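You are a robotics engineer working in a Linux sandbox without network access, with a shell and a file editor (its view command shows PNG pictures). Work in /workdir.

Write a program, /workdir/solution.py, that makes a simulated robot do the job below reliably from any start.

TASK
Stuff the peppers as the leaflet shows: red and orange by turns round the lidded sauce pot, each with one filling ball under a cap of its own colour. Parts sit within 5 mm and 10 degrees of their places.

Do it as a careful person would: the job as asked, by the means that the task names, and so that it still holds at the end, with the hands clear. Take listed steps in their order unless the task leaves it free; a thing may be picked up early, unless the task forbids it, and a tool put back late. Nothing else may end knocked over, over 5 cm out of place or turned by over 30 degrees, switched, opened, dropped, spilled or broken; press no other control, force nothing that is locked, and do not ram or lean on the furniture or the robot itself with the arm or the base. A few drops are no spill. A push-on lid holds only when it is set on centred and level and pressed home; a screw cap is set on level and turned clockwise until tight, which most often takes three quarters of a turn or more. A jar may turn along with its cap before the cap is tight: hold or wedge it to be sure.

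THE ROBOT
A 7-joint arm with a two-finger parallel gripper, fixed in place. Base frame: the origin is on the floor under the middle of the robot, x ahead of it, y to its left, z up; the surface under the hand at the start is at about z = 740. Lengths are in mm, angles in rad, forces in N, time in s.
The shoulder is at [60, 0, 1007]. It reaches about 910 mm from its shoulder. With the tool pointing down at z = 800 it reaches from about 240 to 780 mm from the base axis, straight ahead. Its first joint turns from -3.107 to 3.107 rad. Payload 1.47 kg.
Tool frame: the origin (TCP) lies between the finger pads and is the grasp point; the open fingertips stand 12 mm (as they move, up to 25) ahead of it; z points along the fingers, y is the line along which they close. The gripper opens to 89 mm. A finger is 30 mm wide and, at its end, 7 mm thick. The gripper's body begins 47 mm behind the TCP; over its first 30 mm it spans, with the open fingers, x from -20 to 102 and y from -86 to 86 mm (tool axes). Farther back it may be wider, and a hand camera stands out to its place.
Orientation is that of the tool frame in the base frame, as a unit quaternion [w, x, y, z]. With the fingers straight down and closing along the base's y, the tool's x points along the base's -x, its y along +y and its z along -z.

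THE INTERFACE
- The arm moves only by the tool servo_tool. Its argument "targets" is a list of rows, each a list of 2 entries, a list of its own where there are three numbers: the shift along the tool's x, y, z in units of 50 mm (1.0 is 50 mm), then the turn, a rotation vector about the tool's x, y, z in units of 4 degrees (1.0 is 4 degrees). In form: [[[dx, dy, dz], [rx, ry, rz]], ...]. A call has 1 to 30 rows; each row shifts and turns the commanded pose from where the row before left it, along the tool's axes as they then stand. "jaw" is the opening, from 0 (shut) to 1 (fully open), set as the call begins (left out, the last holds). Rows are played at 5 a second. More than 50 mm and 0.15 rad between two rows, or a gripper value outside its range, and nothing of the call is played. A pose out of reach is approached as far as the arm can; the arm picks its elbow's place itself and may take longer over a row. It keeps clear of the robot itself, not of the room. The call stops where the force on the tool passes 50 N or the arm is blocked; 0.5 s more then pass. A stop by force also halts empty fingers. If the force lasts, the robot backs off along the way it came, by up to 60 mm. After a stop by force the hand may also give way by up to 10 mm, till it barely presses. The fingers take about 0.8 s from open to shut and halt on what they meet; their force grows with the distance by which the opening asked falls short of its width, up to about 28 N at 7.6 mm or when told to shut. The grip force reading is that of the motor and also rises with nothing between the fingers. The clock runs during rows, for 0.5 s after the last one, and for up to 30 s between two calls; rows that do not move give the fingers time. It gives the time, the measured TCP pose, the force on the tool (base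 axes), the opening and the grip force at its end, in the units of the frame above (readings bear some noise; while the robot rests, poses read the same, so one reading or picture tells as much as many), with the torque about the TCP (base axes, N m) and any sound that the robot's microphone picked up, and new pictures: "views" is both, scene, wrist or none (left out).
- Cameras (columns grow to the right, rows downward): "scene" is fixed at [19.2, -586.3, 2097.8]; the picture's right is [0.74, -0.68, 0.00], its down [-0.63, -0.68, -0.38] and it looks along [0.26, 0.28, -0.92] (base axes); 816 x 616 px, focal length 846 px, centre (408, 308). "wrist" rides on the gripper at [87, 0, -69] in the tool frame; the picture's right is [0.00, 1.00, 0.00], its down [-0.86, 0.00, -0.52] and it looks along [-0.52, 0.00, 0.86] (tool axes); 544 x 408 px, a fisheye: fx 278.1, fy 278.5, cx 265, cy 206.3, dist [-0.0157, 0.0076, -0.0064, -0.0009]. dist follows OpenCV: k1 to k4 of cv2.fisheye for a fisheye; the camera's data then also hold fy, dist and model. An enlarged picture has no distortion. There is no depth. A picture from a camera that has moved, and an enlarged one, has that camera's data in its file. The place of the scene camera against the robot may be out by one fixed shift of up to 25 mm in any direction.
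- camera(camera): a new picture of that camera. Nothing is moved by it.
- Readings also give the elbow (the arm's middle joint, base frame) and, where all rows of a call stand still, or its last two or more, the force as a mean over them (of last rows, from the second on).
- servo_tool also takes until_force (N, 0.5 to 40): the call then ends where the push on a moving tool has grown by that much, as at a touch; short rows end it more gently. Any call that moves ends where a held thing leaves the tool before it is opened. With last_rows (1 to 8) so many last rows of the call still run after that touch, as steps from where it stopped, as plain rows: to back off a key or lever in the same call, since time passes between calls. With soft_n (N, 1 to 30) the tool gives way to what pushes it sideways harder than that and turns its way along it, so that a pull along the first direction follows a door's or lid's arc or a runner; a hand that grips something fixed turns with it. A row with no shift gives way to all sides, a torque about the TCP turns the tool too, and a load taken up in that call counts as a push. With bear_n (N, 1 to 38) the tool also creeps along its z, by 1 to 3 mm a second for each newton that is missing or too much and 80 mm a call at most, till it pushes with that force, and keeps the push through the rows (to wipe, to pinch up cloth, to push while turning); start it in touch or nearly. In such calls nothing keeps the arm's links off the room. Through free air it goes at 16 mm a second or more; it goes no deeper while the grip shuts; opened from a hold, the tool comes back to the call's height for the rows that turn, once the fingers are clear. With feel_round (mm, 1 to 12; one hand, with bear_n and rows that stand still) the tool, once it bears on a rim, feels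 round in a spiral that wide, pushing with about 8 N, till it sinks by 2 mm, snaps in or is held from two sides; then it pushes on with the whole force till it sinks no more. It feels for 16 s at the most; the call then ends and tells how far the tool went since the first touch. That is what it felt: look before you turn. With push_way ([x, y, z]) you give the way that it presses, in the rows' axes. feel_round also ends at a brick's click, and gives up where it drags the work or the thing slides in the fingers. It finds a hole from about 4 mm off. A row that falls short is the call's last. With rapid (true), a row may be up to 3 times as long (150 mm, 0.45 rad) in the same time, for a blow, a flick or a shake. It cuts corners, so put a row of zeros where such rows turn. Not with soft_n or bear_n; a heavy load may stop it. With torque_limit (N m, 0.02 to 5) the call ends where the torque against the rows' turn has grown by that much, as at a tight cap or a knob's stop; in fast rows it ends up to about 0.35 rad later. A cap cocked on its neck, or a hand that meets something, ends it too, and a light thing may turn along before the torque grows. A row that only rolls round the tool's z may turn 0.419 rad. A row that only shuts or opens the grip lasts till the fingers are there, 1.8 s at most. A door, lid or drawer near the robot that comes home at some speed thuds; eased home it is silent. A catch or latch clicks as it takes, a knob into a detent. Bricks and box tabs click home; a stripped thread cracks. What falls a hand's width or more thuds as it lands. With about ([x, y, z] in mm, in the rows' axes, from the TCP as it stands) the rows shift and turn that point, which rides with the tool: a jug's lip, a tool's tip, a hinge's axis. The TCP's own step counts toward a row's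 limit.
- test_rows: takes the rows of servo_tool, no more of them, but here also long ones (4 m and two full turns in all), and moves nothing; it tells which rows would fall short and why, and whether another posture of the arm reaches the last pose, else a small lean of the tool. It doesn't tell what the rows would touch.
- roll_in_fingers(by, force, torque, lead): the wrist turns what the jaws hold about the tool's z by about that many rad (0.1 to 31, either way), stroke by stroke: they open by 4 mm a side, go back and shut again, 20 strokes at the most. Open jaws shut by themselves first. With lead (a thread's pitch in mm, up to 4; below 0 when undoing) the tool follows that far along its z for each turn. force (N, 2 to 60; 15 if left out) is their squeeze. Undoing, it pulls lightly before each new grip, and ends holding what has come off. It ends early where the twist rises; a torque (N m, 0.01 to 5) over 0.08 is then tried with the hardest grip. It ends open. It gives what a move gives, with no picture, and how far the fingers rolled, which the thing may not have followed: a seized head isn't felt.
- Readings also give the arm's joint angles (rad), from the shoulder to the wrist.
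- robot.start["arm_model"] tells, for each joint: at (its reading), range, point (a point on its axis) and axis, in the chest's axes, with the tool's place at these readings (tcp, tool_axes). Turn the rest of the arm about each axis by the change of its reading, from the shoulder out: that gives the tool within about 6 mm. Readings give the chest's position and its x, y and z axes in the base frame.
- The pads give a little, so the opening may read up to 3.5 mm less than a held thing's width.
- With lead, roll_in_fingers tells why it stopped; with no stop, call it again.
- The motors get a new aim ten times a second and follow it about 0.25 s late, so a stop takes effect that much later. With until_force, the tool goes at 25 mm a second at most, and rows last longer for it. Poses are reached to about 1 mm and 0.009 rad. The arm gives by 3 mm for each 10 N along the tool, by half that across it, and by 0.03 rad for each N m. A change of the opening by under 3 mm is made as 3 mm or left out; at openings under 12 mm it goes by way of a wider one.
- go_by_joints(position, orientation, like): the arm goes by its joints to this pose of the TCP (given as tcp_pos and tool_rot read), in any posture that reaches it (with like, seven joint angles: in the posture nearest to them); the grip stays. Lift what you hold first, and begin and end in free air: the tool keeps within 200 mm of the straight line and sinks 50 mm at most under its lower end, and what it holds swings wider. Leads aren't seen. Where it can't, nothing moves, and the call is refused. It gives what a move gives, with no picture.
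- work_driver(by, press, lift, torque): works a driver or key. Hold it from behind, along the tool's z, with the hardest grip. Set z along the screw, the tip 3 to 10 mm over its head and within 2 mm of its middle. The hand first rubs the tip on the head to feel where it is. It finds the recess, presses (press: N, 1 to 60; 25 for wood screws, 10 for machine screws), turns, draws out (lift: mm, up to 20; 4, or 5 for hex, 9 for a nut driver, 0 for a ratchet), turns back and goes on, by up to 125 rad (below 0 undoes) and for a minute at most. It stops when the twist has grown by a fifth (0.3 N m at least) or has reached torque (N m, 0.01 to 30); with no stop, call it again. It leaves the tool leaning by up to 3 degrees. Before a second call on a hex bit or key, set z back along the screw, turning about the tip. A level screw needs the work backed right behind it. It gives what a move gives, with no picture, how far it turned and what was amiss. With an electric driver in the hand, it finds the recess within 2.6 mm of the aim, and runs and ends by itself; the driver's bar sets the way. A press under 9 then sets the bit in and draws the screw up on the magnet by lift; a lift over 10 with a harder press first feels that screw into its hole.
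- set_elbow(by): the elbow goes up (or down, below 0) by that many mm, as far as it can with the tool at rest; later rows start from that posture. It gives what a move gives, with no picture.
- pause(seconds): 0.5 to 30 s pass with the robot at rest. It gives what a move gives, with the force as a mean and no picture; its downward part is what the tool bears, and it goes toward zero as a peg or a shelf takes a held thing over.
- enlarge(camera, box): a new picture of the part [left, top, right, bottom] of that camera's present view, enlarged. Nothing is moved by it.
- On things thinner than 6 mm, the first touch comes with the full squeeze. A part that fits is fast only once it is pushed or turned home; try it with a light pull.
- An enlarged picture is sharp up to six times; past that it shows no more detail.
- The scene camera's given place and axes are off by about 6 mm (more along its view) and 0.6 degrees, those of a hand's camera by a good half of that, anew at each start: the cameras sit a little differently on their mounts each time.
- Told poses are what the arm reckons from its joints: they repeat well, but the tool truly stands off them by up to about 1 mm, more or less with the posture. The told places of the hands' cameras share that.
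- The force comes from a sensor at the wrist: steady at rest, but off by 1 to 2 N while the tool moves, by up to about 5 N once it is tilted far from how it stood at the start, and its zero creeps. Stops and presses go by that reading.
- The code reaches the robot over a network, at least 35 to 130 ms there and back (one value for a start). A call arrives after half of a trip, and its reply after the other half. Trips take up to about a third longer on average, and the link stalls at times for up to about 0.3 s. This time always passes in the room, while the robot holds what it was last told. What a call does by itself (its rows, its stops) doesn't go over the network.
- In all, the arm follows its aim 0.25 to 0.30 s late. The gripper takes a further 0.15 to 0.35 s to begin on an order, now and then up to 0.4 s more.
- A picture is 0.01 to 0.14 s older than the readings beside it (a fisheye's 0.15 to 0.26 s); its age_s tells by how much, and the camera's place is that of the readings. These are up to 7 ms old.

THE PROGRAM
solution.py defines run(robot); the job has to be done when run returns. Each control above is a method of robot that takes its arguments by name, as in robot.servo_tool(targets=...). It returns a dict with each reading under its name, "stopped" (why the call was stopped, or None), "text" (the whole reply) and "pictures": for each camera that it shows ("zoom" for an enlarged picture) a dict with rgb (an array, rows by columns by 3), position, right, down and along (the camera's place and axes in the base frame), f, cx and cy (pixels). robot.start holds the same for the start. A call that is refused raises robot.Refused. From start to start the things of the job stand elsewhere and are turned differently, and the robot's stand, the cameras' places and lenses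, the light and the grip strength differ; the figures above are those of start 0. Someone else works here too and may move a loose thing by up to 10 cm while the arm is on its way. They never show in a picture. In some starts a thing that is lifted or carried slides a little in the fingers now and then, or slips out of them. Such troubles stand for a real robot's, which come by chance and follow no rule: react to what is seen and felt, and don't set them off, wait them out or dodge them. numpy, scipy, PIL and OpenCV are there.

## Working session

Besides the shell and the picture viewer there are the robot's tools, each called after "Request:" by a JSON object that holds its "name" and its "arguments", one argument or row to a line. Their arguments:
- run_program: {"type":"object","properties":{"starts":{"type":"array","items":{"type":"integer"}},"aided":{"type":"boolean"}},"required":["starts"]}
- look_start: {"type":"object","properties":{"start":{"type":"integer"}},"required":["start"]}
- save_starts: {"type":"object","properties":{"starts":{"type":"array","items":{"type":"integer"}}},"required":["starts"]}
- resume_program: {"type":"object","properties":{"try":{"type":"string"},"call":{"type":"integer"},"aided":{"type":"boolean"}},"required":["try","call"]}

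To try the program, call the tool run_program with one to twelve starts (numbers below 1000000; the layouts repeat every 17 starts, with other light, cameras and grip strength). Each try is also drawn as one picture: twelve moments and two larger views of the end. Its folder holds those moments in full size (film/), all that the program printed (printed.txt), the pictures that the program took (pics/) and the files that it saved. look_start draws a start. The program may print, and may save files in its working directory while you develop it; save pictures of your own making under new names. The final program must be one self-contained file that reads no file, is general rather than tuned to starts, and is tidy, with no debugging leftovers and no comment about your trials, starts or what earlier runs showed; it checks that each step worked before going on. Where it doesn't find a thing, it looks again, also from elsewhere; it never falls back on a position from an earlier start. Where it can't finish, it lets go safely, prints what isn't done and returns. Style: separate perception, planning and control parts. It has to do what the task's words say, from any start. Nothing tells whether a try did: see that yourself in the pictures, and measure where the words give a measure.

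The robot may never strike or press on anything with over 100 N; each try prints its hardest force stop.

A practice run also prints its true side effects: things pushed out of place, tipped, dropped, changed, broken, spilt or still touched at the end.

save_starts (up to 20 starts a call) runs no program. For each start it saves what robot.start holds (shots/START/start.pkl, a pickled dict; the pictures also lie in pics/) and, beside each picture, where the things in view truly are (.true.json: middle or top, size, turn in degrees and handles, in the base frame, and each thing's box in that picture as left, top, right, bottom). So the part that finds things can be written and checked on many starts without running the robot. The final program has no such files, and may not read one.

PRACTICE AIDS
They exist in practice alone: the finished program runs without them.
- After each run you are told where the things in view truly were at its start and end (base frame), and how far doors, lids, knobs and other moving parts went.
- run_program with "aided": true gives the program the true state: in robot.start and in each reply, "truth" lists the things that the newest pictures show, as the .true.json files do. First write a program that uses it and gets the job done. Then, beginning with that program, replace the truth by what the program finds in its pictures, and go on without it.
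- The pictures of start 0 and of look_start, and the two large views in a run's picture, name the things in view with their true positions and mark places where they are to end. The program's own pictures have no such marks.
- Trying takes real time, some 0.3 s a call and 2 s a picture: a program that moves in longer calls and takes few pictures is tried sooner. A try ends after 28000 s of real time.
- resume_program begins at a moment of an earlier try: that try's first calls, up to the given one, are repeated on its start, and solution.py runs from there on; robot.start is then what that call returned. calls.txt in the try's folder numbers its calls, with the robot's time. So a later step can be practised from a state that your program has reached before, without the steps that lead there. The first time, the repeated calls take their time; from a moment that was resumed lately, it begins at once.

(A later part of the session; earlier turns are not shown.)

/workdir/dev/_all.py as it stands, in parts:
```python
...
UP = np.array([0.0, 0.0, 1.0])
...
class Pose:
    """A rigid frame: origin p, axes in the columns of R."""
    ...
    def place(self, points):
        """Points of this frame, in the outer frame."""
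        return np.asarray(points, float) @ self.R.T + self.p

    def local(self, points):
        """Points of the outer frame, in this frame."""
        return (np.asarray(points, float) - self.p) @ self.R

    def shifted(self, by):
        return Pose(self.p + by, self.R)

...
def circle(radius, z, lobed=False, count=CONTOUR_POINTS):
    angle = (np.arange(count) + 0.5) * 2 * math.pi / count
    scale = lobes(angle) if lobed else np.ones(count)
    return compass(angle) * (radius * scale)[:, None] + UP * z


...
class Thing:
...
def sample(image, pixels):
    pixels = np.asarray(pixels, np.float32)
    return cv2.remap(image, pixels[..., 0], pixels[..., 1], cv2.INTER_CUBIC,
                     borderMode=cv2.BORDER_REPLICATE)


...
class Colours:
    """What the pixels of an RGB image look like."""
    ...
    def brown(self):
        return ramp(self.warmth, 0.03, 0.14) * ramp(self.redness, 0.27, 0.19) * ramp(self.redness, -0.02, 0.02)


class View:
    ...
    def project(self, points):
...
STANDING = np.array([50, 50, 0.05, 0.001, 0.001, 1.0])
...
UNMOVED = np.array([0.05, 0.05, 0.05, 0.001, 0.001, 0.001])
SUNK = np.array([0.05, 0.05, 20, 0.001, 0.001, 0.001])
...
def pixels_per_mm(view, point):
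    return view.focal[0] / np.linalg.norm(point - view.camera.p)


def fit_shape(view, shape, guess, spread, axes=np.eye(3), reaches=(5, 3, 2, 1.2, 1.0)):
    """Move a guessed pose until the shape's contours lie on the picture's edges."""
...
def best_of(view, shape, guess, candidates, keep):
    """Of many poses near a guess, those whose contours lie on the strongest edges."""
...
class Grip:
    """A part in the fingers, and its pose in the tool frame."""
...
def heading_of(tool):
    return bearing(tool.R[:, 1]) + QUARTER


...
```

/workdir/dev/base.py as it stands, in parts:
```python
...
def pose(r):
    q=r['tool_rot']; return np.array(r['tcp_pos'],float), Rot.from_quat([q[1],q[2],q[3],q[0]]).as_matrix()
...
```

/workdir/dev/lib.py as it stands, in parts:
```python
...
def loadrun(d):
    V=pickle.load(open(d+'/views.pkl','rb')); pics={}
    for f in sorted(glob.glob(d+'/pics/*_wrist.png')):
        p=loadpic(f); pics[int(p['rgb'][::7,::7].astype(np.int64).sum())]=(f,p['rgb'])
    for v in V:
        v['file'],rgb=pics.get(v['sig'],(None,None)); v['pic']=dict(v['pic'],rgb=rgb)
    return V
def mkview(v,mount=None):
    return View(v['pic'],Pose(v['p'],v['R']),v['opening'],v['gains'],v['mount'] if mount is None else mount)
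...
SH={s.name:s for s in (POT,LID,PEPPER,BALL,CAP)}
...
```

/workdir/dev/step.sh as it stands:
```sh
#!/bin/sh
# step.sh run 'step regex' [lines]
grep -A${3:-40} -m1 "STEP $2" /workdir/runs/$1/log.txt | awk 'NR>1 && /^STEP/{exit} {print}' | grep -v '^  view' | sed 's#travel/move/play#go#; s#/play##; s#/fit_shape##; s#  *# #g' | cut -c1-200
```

View /workdir/pics/a.png

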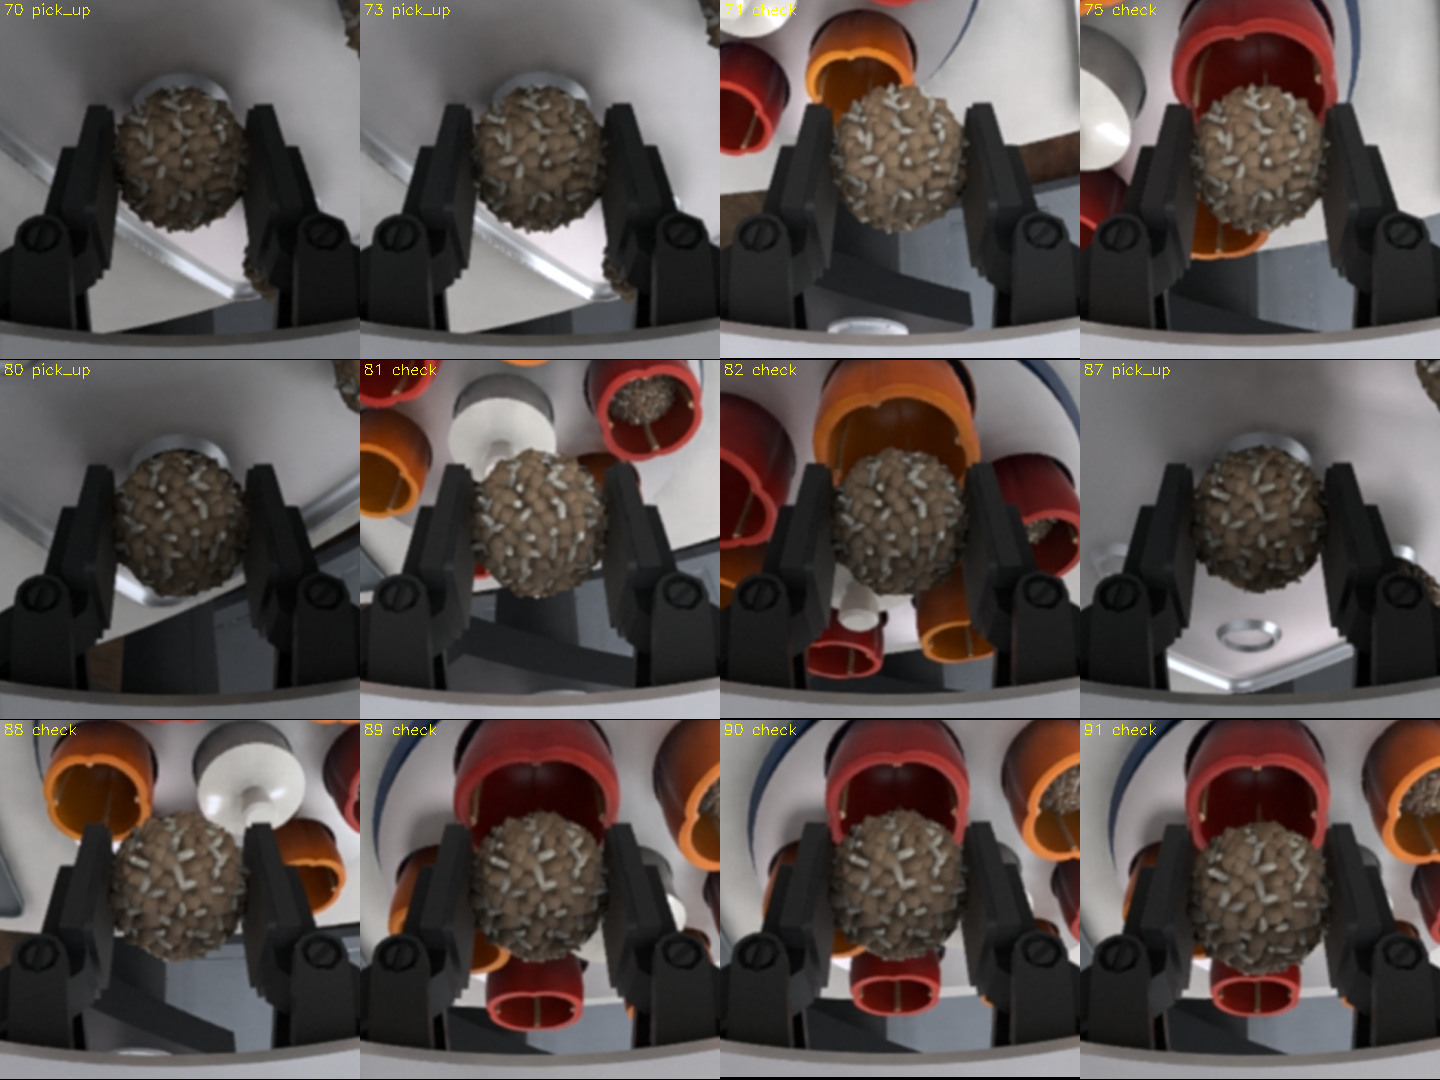

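```bash
cd /workdir && cat > /tmp/t13.py <<'E'
exec(open('/workdir/dev/lib.py').read())
for run in sys.argv[1:]:
  V=loadrun(run); out=''
  for k,vv in enumerate(V):
    for j,(n,p,R,sup,by,scr) in enumerate(vv['fits']):
        if n!='filling ball': continue
        if by=='fit_on_floor' and p[2]>742:
            f=fit_shape(mkview(vv),SH[n],Pose(p,R),STANDING); P=f.pose; print(out); out=f'{k} {f.support:.2f}'
        if by=='pick_up' and j==0:
            v=mkview(vv); g=Grip(v,Thing(SH[n],'',P)); g0=g.pose; v0=v
            c=v.project((v.tool@g0).place(UP*21)).round().astype(int); r=int(13*pixels_per_mm(v,(v.tool@g0).place(UP*21)))
            def hp(v): 
                w=v.colours.warmth; return (cv2.GaussianBlur(w,(0,0),1)-cv2.GaussianBlur(w,(0,0),4)).astype(np.float32)
            T=hp(v)[c[1]-r:c[1]+r,c[0]-r:c[0]+r]
        if by=='check':
            v=mkview(vv); guess=v.tool@g0
            sunk=[guess.shifted(-UP*z) for z in np.arange(-4,21,1.5)]
            f=max((fit_shape(v,g.shape,s,SUNK,reaches=(2.5,1.5,1)) for s in best_of(v,g.shape,guess,sunk,3)),key=lambda f:f.merit)
            u=fit_shape(v,g.shape,guess,UNMOVED,reaches=(2.5,1.5,1))
            m=45; S=cv2.matchTemplate(hp(v)[c[1]-r-m:c[1]+r+m,c[0]-r-m:c[0]+r+m],T,cv2.TM_CCOEFF_NORMED); y,x=np.unravel_index(S.argmax(),S.shape)
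            out+=f' | {u.support:.2f}/{f.support:.2f} dz {f.pose.p[2]-guess.p[2]:.1f} ncc {S.max():.2f} {x-m},{y-m}'
  print(out)
E
python /tmp/t13.py runs/012_start14 runs/012_start0 | cut -c1-260
```

```text
67 0.96
69 0.97
72 0.94 | 0.71/0.72 dz -0.2 ncc 0.97 0,0 | 0.58/0.53 dz -0.8 ncc 0.96 0,0
79 0.96 | 0.68/0.60 dz 0.9 ncc 0.97 0,0 | 0.46/0.47 dz -1.6 ncc 0.96 0,0
86 0.97 | 0.46/0.88 dz 2.7 ncc 0.92 1,5 | 0.42/0.54 dz 1.1 ncc 0.91 0,5 | 0.44/0.47 dz 0.5 ncc 0.91 0,5 | 0.00/0.47 dz 6.2 ncc 0.81 1,14 | 0.00/0.81 dz 7.0 ncc 0.83 1,14 | 0.07/0.53 dz 5.2 ncc 0.81 1,14 | 0.00/0.51 dz 5.3 ncc 0.81 1,14 | 0.00/0.47 dz 5.9 ncc 0
99 1.00 | 0.29/0.75 dz 4.6 ncc 0.90 0,10 | 0.24/0.68 dz 4.4 ncc 0.90 0,10
106 0.90 | 0.53/0.53 dz -0.2 ncc 0.96 0,0 | 0.49/0.53 dz -0.8 ncc 0.96 0,0 | 0.51/0.56 dz -1.5 ncc 0.96 0,0 | 0.32/0.40 dz -1.2 ncc 0.96 0,0 | 0.54/0.54 dz 0.1 ncc 0.96 0,0 | 0.42/0.44 dz -1.0 ncc 0.96 0,0 | 0.40/0.47 dz -1.1 ncc 0.96 0,0 | 0.44/0.53 dz -0.7 n

83 0.99 | 0.64/0.60 dz -0.9 ncc 0.96 0,0 | 0.32/0.36 dz 1.6 ncc 0.96 0,0
90 0.99 | 0.74/0.75 dz -0.1 ncc 0.97 0,0 | 0.44/0.53 dz -1.3 ncc 0.96 0,0
97 0.99 | 0.68/0.74 dz -1.0 ncc 0.95 0,0 | 0.39/0.39 dz -0.6 ncc 0.94 0,0
104 0.99 | 0.81/0.83 dz 0.2 ncc 0.96 0,0 | 0.78/0.78 dz -0.2 ncc 0.96 0,0
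111 0.93 | 0.79/0.74 dz -0.2 ncc 0.96 0,0 | 0.68/0.69 dz -0.2 ncc 0.96 0,0
118 1.00 | 0.72/0.71 dz 0.0 ncc 0.97 0,0 | 0.51/0.50 dz -1.7 ncc 0.96 0,0
```

```bash
cd /workdir && cat > /tmp/t14.py <<'E'
exec(open('/workdir/dev/lib.py').read())
V=loadrun(sys.argv[1]); last=None
for k,vv in enumerate(V):
    by=[f[4] for f in vv['fits']]
    if 'check' in by or 'pick_up' in by:
        tool=Pose(vv['p'],vv['R']); T=[t for t in vv['truth'] or [] if 'centre' in t and np.linalg.norm(tool.local(t['centre']))<45]
        if vv['step']!=last: print(); print(vv['step'],end=': '); last=vv['step']
        t=min(T,key=lambda t:np.linalg.norm(tool.local(t['centre']))) if T else None
        print(k,(tool.local(t['centre']).round(1).tolist(),t.get('tilt')) if t else '-',end=' ')
E
python /tmp/t14.py runs/012_start14 | cut -c1-330; dev/step.sh 012_start14 'filling ball in place 5' 45
```

```text
sauce pot in the middle: 12 - 13 - 14 - 
lid in the middle: 19 - 20 - 21 - 
red pepper in place 1: 26 ([-0.3, -0.6, 29.6], 0) 27 ([-0.9, -0.9, 30.1], 0) 28 ([-0.8, 0.0, 29.9], 0) 
orange pepper in place 2: 33 - 34 - 35 - 
red pepper in place 3: 40 ([-0.9, -0.7, 30.3], 0) 41 ([-0.7, -0.0, 30.0], 0) 42 ([-1.0, -0.0, 30.2], 1) 
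orange pepper in place 4: 47 ([-1.5, -0.4, 28.9], 0) 48 ([-0.8, 0.2, 29.2], 0) 49 ([-0.6, -0.8, 29.2], 0) 
red pepper in place 5: 54 ([-1.3, -0.8, 29.7], 0) 55 ([-2.0, -1.0, 30.0], 0) 56 ([-2.0, -0.9, 32.6], 0) 
orange pepper in place 6: 61 ([-0.7, -0.8, 28.3], 0) 62 ([-1.0, -0.5, 27.4], 0) 63 ([-0.4, -0.2, 27.8], 0) 
filling ball in place 1: 70 ([-0.4, 0.0, 16.9], 0) 73 ([0.4, -0.2, 16.2], 1) 74 ([0.3, -0.6, 15.8], 1) 75 ([-0.2, -0.4, 15.9], 1) 
filling ball in place 2: 80 ([-0.5, 0.0, 15.2], 0) 81 ([0.4, -0.3, 15.2], 0) 82 ([0.1, -0.5, 14.7], 0) 
filling ball in place 3: 87 ([-0.2, -0.6, 16.2], 1) 88 ([0.4, -1.1, 12.5], 1) 89 ([0.0, -0.3, 13.3], 1) 90 ([0.6, -0.6, 13.6], 1) 91 ([0.8, -0.6, 8.8], 1) 92 ([0.2, -0.8, 8.3], 1) 93 ([0.4, -0.3, 8.8], 1) 94 ([0.6, -0.5, 8.5], 1) 95 ([0.3, -0.9, 8.4], 1) 
filling ball in place 4: 100 ([2.1, -0.5, 17.0], 0) 101 ([2.3, 0.1, 11.6], 0) 102 ([2.5, -0.2, 11.5], 0) 
filling ball in place 5: 107 - 108 - 109 - 110 - 111 - 112 - 113 - 114 - 115 - 116 - 117 - 118 - 119 - 120 - 121 - 122 - 123 - 124 - 125 - 126 - 127 - 
STEP filling ball in place 5
 t=448 go [725. 51. 915.] tilt 20 j7 0.0 open 56.0 g 0.0 F [0.0, -1.4, -0.7] 
 t=450 go [778. 54.8 831.3] tilt 8 j7 0.0 open 56.0 g 0.1 F [0.2, -0.6, -0.3] 
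 fit_on_floor filling ball [781.2 53.9 744. ] yaw -8 tilt 0.0 sup 0.75/72 tool [-9.8 0.8 86.8] 
 fit_on_floor filling ball [780.4 54.4 740. ] yaw -10 tilt 0.0 sup 0.50/72 tool [-11.1 0.2 90.7] 
 t=454 pick_up/feel [777.7 53.2 782. ] tilt 8 j7 0.0 open 56.0 g 0.1 F [0.5, -0.8, -0.4] 
 t=456 pick_up/set_jaws [777.7 53.1 781.5] tilt 8 j7 -0.0 open 40.0 g 26.1 F [0.4, -0.7, -0.3] 
 pick_up filling ball [781.8 53.9 744. ] yaw -8 tilt 0.0 sup 0.64/72 tool [-1.2 -0.3 37.7] 
 pick_up filling ball [781.8 53.9 744. ] yaw -8 tilt 0.0 sup 0.67/72 tool [-1.2 -0.3 37.7] 
 pick_up filling ball [781.8 53.9 744. ] yaw -8 tilt 0.0 sup 0.67/72 tool [-1.2 -0.3 37.7] 
 pick_up filling ball [781.8 54.1 744. ] yaw -8 tilt 0.0 sup 0.65/72 tool [-1.2 -0.5 37.7] 
 pick_up filling ball [781.8 54.2 744. ] yaw -8 tilt 0.0 sup 0.64/72 tool [-1.1 -0.6 37.7] 
 pick_up filling ball [781.7 54.8 744. ] yaw -8 tilt 0.0 sup 0.62/72 tool [-1.2 -1.2 37.7] 
 pick_up filling ball [781.8 54.8 744. ] yaw -8 tilt 0.0 sup 0.60/72 tool [-1.1 -1.2 37.7] 
 pick_up filling ball [781.8 54.8 744. ] yaw -8 tilt 0.0 sup 0.58/72 tool [-1.1 -1.2 37.7] 
 pick_up filling ball [781.9 54.6 744. ] yaw -8 tilt 0.0 sup 0.54/72 tool [-1. -1. 37.7] 
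 t=462 go [414.5 297.1 919.4] tilt 7 j7 -0.2 open 40.0 g 25.7 F [0.0, -0.7, -0.7] 
 check/fit_held filling ball [416.7 300.2 881.9] yaw 35 tilt 0.6 sup 0.65/72 tool [-1.2 -0.3 37.7] 
 check_seat pepper [441.1 327.4 745. ] yaw -40 tilt 0.0 sup 0.85/144 tool [ 17.2 -0.5 178.1] | err [ 0.1 -0.6 0. ] yaw -0 tilt 0
 t=464 go [439. 324.4 857. ] tilt 8 j7 -0.1 open 40.0 g 25.6 F [-0.1, -1.1, -0.9] 
 check/fit_held filling ball [447.5 334.4 807.2] yaw 35 tilt 0.2 sup 0.72/72 tool [ 5.9 -0.2 51.2] 
 check_seat pepper [441.4 327.5 745. ] yaw -40 tilt 0.0 sup 0.82/45 tool [-12.1 0.5 111.4] | err [ 0.4 -0.5 0. ] yaw -0 tilt 0
 t=466 set_down/move [432.8 318.1 870.3] tilt 8 j7 -0.1 open 40.0 g 26.0 F [0.3, -0.9, -0.8] 
 t=469 set_down/feel [433.6 317.4 838.9] tilt 8 j7 -0.1 open 40.0 g 25.8 F [0.2, -0.9, -0.6] 
 t=471 set_down/move [432.7 317.3 869.5] tilt 8 j7 -0.1 open 40.0 g 26.5 F [0.1, -1.0, -0.7] 
 t=474 go [433.4 317.6 869.6] tilt 8 j7 -0.1 open 40.0 g 25.9 F [0.1, -0.9, -0.8] 
 check/fit_held filling ball [433.2 317.7 820.6] yaw 35 tilt 0.4 sup 0.67/72 tool [-6.6 -0.2 48.5] 
 check_seat pepper [441.2 327.1 745. ] yaw -40 tilt 0.0 sup 0.83/100 tool [ -4.6 -0.8 125.1] | err [0.2 0.1 0. ] yaw -0 tilt 0
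 t=475 set_down/move [441.2 326.6 870. ] tilt 8 j7 -0.1 open 40.0 g 26.1 F [0.2, -1.3, -0.9] 
 t=479 set_down/feel [441.6 327.1 837.3] tilt 8 j7 -0.1 open 40.0 g 25.8 F [0.7, -1.2, 0.1] 
 t=481 set_down/move [441.8 327.1 869. ] tilt 8 j7 -0.1 open 40.0 g 26.0 F [-0.2, -1.0, -1.2] 
 t=484 go [441.1 326.7 869.4] tilt 8 j7 -0.1 open 40.0 g 26.4 F [0.0, -1.1, -0.9] 
 check/fit_held filling ball [441. 326.9 820.4] yaw 35 tilt 0.4 sup 0.53/72 tool [-6.6 -0.2 48.5] 
 check_seat pepper [441.4 327.7 745. ] yaw -40 tilt 0.0 sup 0.89/85 tool [-16.1 -0.6 123.3] | err [0.4 0.7 0. ] yaw -0 tilt 0
 t=487 set_down/feel [442.1 327.6 837.8] tilt 8 j7 -0.1 open 40.0 g 25.9 F [0.1, -1.0, 0.0] 
 t=489 set_down/move [442.3 327.5 869.2] tilt 8 j7 -0.1 open 40.0 g 25.7 F [0.2, -0.7, -1.1] 
!! Setback it doesn't go into its seat
 t=491 go [418.3 301.5 928.5] tilt 8 j7 -0.2 open 40.0 g 26.2 F [0.3, -0.7, -0.9] 
```

```bash
cd /workdir && grep -h check_placed/ runs/012_start0/log.txt runs/012_start14/log.txt | sed 's#check_placed/fit_shape##; s#tool \[[^]]*\]##; s#  *# #g' | cut -c1-150; cat > /tmp/t15.py <<'E'
exec(open('/workdir/dev/lib.py').read())
for run in sys.argv[1:]:
  V=loadrun(run); P=None
  for k,vv in enumerate(V):
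    for f in vv['fits']:
        if f[0]=='pepper' and f[4]=='check_seat': P=Pose(f[1],f[2])
    if 'check_placed' in vv['by'] and ('ball' in vv['step'] or 'pepper' in vv['step']):
        if 'pepper' in vv['step']: P=Pose(*vv['fits'][0][1:3])
        v=mkview(vv); top=P.place(np.vstack([circle(r,51,count=24) for r in (3,6,9)])); c=Colours(sample(v.rgb,v.project(top)[None])[0])
        print(vv['step'],f'{c.brown.mean():.2f} red {np.median(c.redness):.2f} warm {np.median(c.warmth):.2f}')
E
python /tmp/t15.py runs/012_start0 runs/012_start14
```

```text
 sauce pot [ 441.3 -165.9 745. ] yaw -100 tilt 0.0 sup 1.00/91 
 sauce pot [ 442.1 -166.2 747.7] yaw -91 tilt 0.2 sup 1.00/92 
 lid [ 441.2 -167.2 794. ] yaw -108 tilt 0.0 sup 0.90/139 
 lid [ 441.2 -167.2 794.7] yaw -102 tilt 0.4 sup 0.90/144 
 pepper [ 439.3 -246.4 745. ] yaw -91 tilt 0.0 sup 0.88/144 | err [ 0.3 -0.4 -0. ] yaw 0 tilt 0
 pepper [ 439.8 -249.5 744.4] yaw -91 tilt 3.1 sup 0.94/144 | err [ 0.4 -1.8 -0.6] yaw 0 tilt 0
 pepper [ 511.9 -206.8 745. ] yaw -91 tilt 0.0 sup 0.79/144 
 pepper [ 514.7 -204.3 746.4] yaw -92 tilt 3.3 sup 0.88/144 
 pepper [ 512.8 -128.7 744.9] yaw -90 tilt 0.0 sup 0.87/144 | err [ 0.8 -0.7 -0.1] yaw -1 tilt 0
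 pepper [ 511.9 -135.4 741.4] yaw -90 tilt 5.2 sup 0.92/144 | err [ 0.2 -4.4 -3.8] yaw -1 tilt 0
 pepper [440.6 -81.9 745. ] yaw -89 tilt 0.0 sup 0.79/144 | err [ 0.6 0.1 -0. ] yaw -1 tilt 0
 pepper [440.9 -84.4 746.3] yaw -88 tilt 2.2 sup 0.85/144 | err [ 0.9 -1.1 1.3] yaw -0 tilt 0
 pepper [ 369.9 -123.1 745. ] yaw -90 tilt 0.0 sup 0.87/144 | err [-0.1 -0.1 0. ] yaw -1 tilt 0
 pepper [ 370.6 -123.8 744.1] yaw -89 tilt 1.3 sup 0.88/144 | err [ 0. -0.4 -0.9] yaw -0 tilt 0
 pepper [ 368.3 -206.9 745. ] yaw -90 tilt 0.0 sup 0.85/144 | err [0.3 0.1 0. ] yaw 0 tilt 0
 pepper [ 369.6 -208. 745.4] yaw -90 tilt 1.6 sup 0.86/144 | err [ 0.9 -0.4 0.4] yaw -0 tilt 0
 cap [ 438.7 -245. 804. ] yaw -88 tilt 0.0 sup 0.59/96 | err [ 0.7 0. -0. ] yaw 2 tilt 0
 cap [ 440.8 -246.6 807.9] yaw -91 tilt 1.2 sup 0.59/96 | err [ 2.8 -1.1 3.9] yaw -1 tilt 0
 cap [ 511.6 -204.2 804. ] yaw -89 tilt 0.0 sup 0.71/96 | err [ 0.6 -0.2 -0. ] yaw 1 tilt 0
 cap [ 515.3 -206.5 813.3] yaw -89 tilt 1.0 sup 0.83/96 | err [ 4.3 -2.1 9.3] yaw 1 tilt 0
 cap [ 512.2 -129.2 803.9] yaw -91 tilt 0.0 sup 0.75/96 | err [ 0.2 -2.2 -0.1] yaw 0 tilt 0
 cap [ 512.5 -129.2 804.5] yaw -92 tilt 1.4 sup 0.79/96 | err [ 0.9 -1.8 0.4] yaw -1 tilt 0
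 cap [442.4 -82.1 804. ] yaw -92 tilt 0.0 sup 0.64/96 
 cap [442.8 -82.3 807.6] yaw -91 tilt 2.6 sup 0.81/96 
 cap [ 368.7 -125.6 804. ] yaw -90 tilt 0.0 sup 0.65/96 | err [ 0.7 -0.6 0. ] yaw -1 tilt 0
 cap [ 371.9 -124.4 811. ] yaw -89 tilt 0.2 sup 0.72/96 | err [4. 0.7 7. ] yaw 0 tilt 0
 cap [ 368.3 -205. 804. ] yaw -89 tilt 0.0 sup 0.62/96 | err [1.3 0. 0. ] yaw 1 tilt 0
 cap [ 371.2 -207.4 812.6] yaw -91 tilt 0.7 sup 0.72/96 | err [ 4.3 -2.1 8.6] yaw -1 tilt 0
 sauce pot [522.6 353. 745. ] yaw -47 tilt 0.0 sup 1.00/72 
 sauce pot [520.9 352.1 746.2] yaw -42 tilt 2.3 sup 1.00/72 
 lid [523.4 352.7 794. ] yaw -55 tilt 0.0 sup 0.78/144 
 lid [523.1 352.5 796.2] yaw -47 tilt 1.5 sup 0.78/144 
 pepper [580.7 297.7 745. ] yaw -41 tilt 0.0 sup 0.85/144 | err [-1.2 -0.3 -0. ] yaw 1 tilt 0
 pepper [583.3 297.5 744.7] yaw -42 tilt 2.6 sup 0.94/144 | err [-0.2 -0.4 -0.3] yaw 0 tilt 0
 pepper [597.7 378.8 745. ] yaw -41 tilt 0.0 sup 0.65/144 
 pepper [599.1 382.3 747.2] yaw -42 tilt 3.2 sup 0.83/144 
 pepper [540.2 431.3 745. ] yaw -41 tilt 0.0 sup 0.86/144 | err [ 0.3 -0.7 -0. ] yaw -0 tilt 0
 pepper [539.1 432.1 743.8] yaw -42 tilt 1.7 sup 0.89/144 | err [-0.2 -0.5 -1.2] yaw -1 tilt 0
 pepper [460.3 407.3 745. ] yaw -40 tilt 0.0 sup 0.75/144 | err [-0.7 0.3 0. ] yaw 1 tilt 0
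 pepper [462.7 407.8 746.1] yaw -40 tilt 2.1 sup 0.83/144 | err [0.5 0.5 1.1] yaw 1 tilt 0
 pepper [441. 327.7 745. ] yaw -40 tilt 0.0 sup 0.87/144 | err [ 0. -0.3 0. ] yaw -0 tilt 0
 pepper [444.1 327.1 744.2] yaw -39 tilt 3.3 sup 0.93/144 | err [ 1.3 -0.8 -0.8] yaw 1 tilt 0
 pepper [503.1 271.9 745. ] yaw -47 tilt 0.0 sup 0.76/144 | err [-0.9 -0. 0. ] yaw 0 tilt 0
 pepper [506.2 271.3 746.3] yaw -47 tilt 2.8 sup 0.85/144 | err [ 0.7 -0.3 1.3] yaw 0 tilt 0
red pepper in place 1 0.08 red 0.34 warm 0.36
orange pepper in place 2 0.34 red 0.25 warm 0.47
red pepper in place 3 0.09 red 0.39 warm 0.40
orange pepper in place 4 0.26 red 0.26 warm 0.45
red pepper in place 5 0.05 red 0.36 warm 0.38
orange pepper in place 6 0.13 red 0.28 warm 0.46
filling ball in place 1 0.95 red 0.09 warm 0.18
filling ball in place 2 0.96 red 0.10 warm 0.18
filling ball in place 3 0.92 red 0.09 warm 0.17
filling ball in place 4 0.95 red 0.10 warm 0.19
filling ball in place 5 0.91 red 0.09 warm 0.17
filling ball in place 6 0.96 red 0.11 warm 0.20
red pepper in place 1 0.13 red 0.32 warm 0.33
orange pepper in place 2 0.37 red 0.25 warm 0.45
red pepper in place 3 0.14 red 0.35 warm 0.37
orange pepper in place 4 0.27 red 0.26 warm 0.43
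red pepper in place 5 0.07 red 0.32 warm 0.35
orange pepper in place 6 0.26 red 0.26 warm 0.42
filling ball in place 1 0.93 red 0.08 warm 0.16
filling ball in place 2 0.94 red 0.08 warm 0.17
filling ball in place 3 0.91 red 0.08 warm 0.15
filling ball in place 4 0.93 red 0.09 warm 0.17
```

```bash
cd /workdir && dev/step.sh 012_start14 'orange pepper in place 6' 45 | grep -v "pick_up pepper"; cat > /tmp/t16.py <<'E'
exec(open('/workdir/dev/lib.py').read())
V=loadrun('runs/012_start14')
for k in range(58,65):
    tool=Pose(V[k]['p'],V[k]['R'])
    print(k,V[k]['by'][1:3],round(np.degrees(heading_of(tool))),[(t['name'][:3],t['centre'],t['yaw']) for t in V[k]['truth'] if 'orange hollow' in t['name']])
E
python /tmp/t16.py
```

```text
STEP orange pepper in place 6
 t=248 go [175.8 416.8 914.6] tilt 20 j7 0.0 open 70.8 g 0.0 F [-0.1, -0.9, -0.7] 
 t=250 go [200.1 467.4 850.8] tilt 0 j7 0.4 open 70.8 g 0.0 F [0.2, -0.2, -0.1] 
 fit_on_floor pepper [199.9 468.2 744. ] yaw -1 tilt 0.0 sup 0.75/144 tool [ 0.6 -1. 106.8] | err [-0.1 0.2 -0. ] yaw 1 tilt 0
 fit_on_floor pepper [198.7 465.3 740. ] yaw -6 tilt 0.0 sup 0.36/144 tool [ -2.5 -0.6 110.8] | err [-1.3 -2.7 -4. ] yaw -4 tilt 0
 t=254 pick_up/feel [199.4 469.2 804.5] tilt 0 j7 0.5 open 70.8 g 0.0 F [0.1, -0.2, -0.3] 
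 t=256 pick_up/set_jaws [199.2 469.3 805.3] tilt 0 j7 0.5 open 55.2 g 25.8 F [-0.1, 0.0, 0.0] 
 t=261 go [470.2 261.7 940.4] tilt 0 j7 0.3 open 54.8 g 25.3 F [0.0, -0.4, -0.9] 
 check/fit_held pepper [470.8 262.2 880.4] yaw -42 tilt 0.2 sup 0.72/144 tool [ 0.9 -0. 60. ] | err [1.7 0.1 0.4] yaw 6 tilt 0
 check_seat roaster [520.6 352. 740. ] yaw -42 tilt 0.0 sup 1.00/48 tool [ 76.2 -69.7 200.5] | err [-1.4 -1. 0.5] yaw 0 tilt 0
 t=264 go [503.6 272.8 847.8] tilt 0 j7 0.3 open 54.8 g 25.7 F [-0.1, -0.2, -1.0] 
 check/fit_held pepper [504.2 273.3 787.5] yaw -42 tilt 0.1 sup 0.74/144 tool [ 0.9 -0. 60.3] | err [1.1 0.3 0.5] yaw 6 tilt 0
 check_seat roaster [521.4 352.4 740. ] yaw -42 tilt 0.0 sup 1.00/24 tool [ 41.7 -69.9 108. ] | err [-0.6 -0.6 0.5] yaw 0 tilt 0
 t=268 set_down/feel [504.9 271.9 805.8] tilt 0 j7 0.3 open 55.2 g 25.7 F [0.0, -0.2, 0.1] stopped in row 16: the force on the tool changed by as much as was ask 
 t=270 set_down/set_jaws [504.9 271.9 805.8] tilt 0 j7 0.3 open 68.0 g 0.0 F [-0.2, -0.3, 0.0] 
 t=272 go [470.7 262. 941.1] tilt 0 j7 0.3 open 68.0 g 0.1 F [0.0, -0.3, -0.6] 
 check_placed pepper [503.1 271.9 745. ] yaw -47 tilt 0.0 sup 0.76/144 tool [ 34.8 -0.3 195.9] | err [-0.9 -0. 0. ] yaw 0 tilt 0
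 check_placed pepper [506.2 271.3 746.3] yaw -47 tilt 2.8 sup 0.85/144 tool [ 37.5 1.3 194.6] | err [ 0.7 -0.3 1.3] yaw 0 tilt 0
58 ['check_placed', 'do'] 35 [('ora', [200.0, 468.0, 777.0], -2.0), ('ora', [461.0, 407.0, 778.0], 49.0)]
59 ['look_from', 'find_part'] 66 [('ora', [200.0, 468.0, 777.0], -2.0), ('ora', [461.0, 407.0, 778.0], 49.0)]
60 ['pick_up', 'do'] 58 [('ora', [200.0, 468.0, 777.0], -2.0), ('ora', [461.0, 407.0, 778.0], 49.0)]
61 ['pick_up', 'do'] 58 [('ora', [198.0, 469.0, 777.0], -2.0), ('ora', [461.0, 407.0, 778.0], 49.0)]
62 ['check_grip', 'set_down'] 18 [('ora', [469.0, 262.0, 913.0], -48.0), ('ora', [461.0, 407.0, 778.0], 49.0)]
63 ['check_grip', 'set_down'] 18 [('ora', [503.0, 273.0, 820.0], -48.0), ('ora', [461.0, 407.0, 778.0], 49.0)]
64 ['look_from', 'set_down'] 18 [('ora', [504.0, 272.0, 778.0], -47.0), ('ora', [461.0, 407.0, 778.0], 49.0)]
```

```bash
cd /workdir && cat > /tmp/t17.py <<'E'
exec(open('/workdir/dev/lib.py').read())
for run in sys.argv[1:]:
  V=loadrun(run); last=None
  for k,vv in enumerate(V):
    by=vv['by'][1]
    if by in('pick_up','check_grip') and ('pepper' in vv['step'] or 'cap' in vv['step']):
        tool=Pose(vv['p'],vv['R']); T=[t for t in vv['truth'] or [] if 'centre' in t and np.hypot(*tool.local(t['centre'])[:2])<20 and ('cap' in t['name'])==('cap' in vv['step']) and 'ball' not in t['name']]
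        if vv['step']!=last: print(); print(vv['step'],end=': '); last=vv['step']
        t=min(T,key=lambda t:np.linalg.norm(tool.local(t['centre']))) if T else None
        print(round((t['yaw']-np.degrees(heading_of(tool)))%90,1) if t else '-',end=' ')
E
python /tmp/t17.py runs/011_start0 runs/012_start0 runs/012_start14
```

```text
red pepper in place 1: 35.5 35.5 35.4 35.4 
orange pepper in place 2: - - - - 
red pepper in place 3: 17.7 17.2 17.6 17.3 
orange pepper in place 4: 38.4 38.4 38.7 38.7 
red pepper in place 5: 19.3 18.3 17.9 18.9 
orange pepper in place 6: 25.3 25.7 25.7 25.1 
red cap in place 1: 28.3 28.3 28.2 28.2 27.7 28.0 27.1 27.1 27.5 27.4 27.4 27.4 26.4 26.3 26.4 26.3 26.3 26.3 26.3 26.3 
red pepper in place 1: 36.1 35.7 35.4 35.4 
orange pepper in place 2: - - - - 
red pepper in place 3: 18.1 17.5 17.8 17.8 
orange pepper in place 4: 38.4 37.9 37.8 37.8 
red pepper in place 5: 19.3 18.6 18.7 18.6 
orange pepper in place 6: 32.5 33.1 33.1 33.0 
red cap in place 1: 28.3 28.3 27.9 27.4 
orange cap in place 2: 27.1 26.6 26.1 26.1 
red cap in place 3: 73.7 73.7 73.7 73.7 
orange cap in place 4: - - - - 
red cap in place 5: 83.3 83.3 83.1 82.9 
orange cap in place 6: 33.7 33.7 33.2 33.6 
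red pepper in place 1: 38.8 38.3 38.3 38.7 
orange pepper in place 2: - - - - 
red pepper in place 3: 23.8 23.8 24.3 23.7 
orange pepper in place 4: 31.7 31.6 32.1 31.6 
red pepper in place 5: 14.2 15.2 14.8 14.8 
orange pepper in place 6: 29.6 29.6 24.3 24.2 
```

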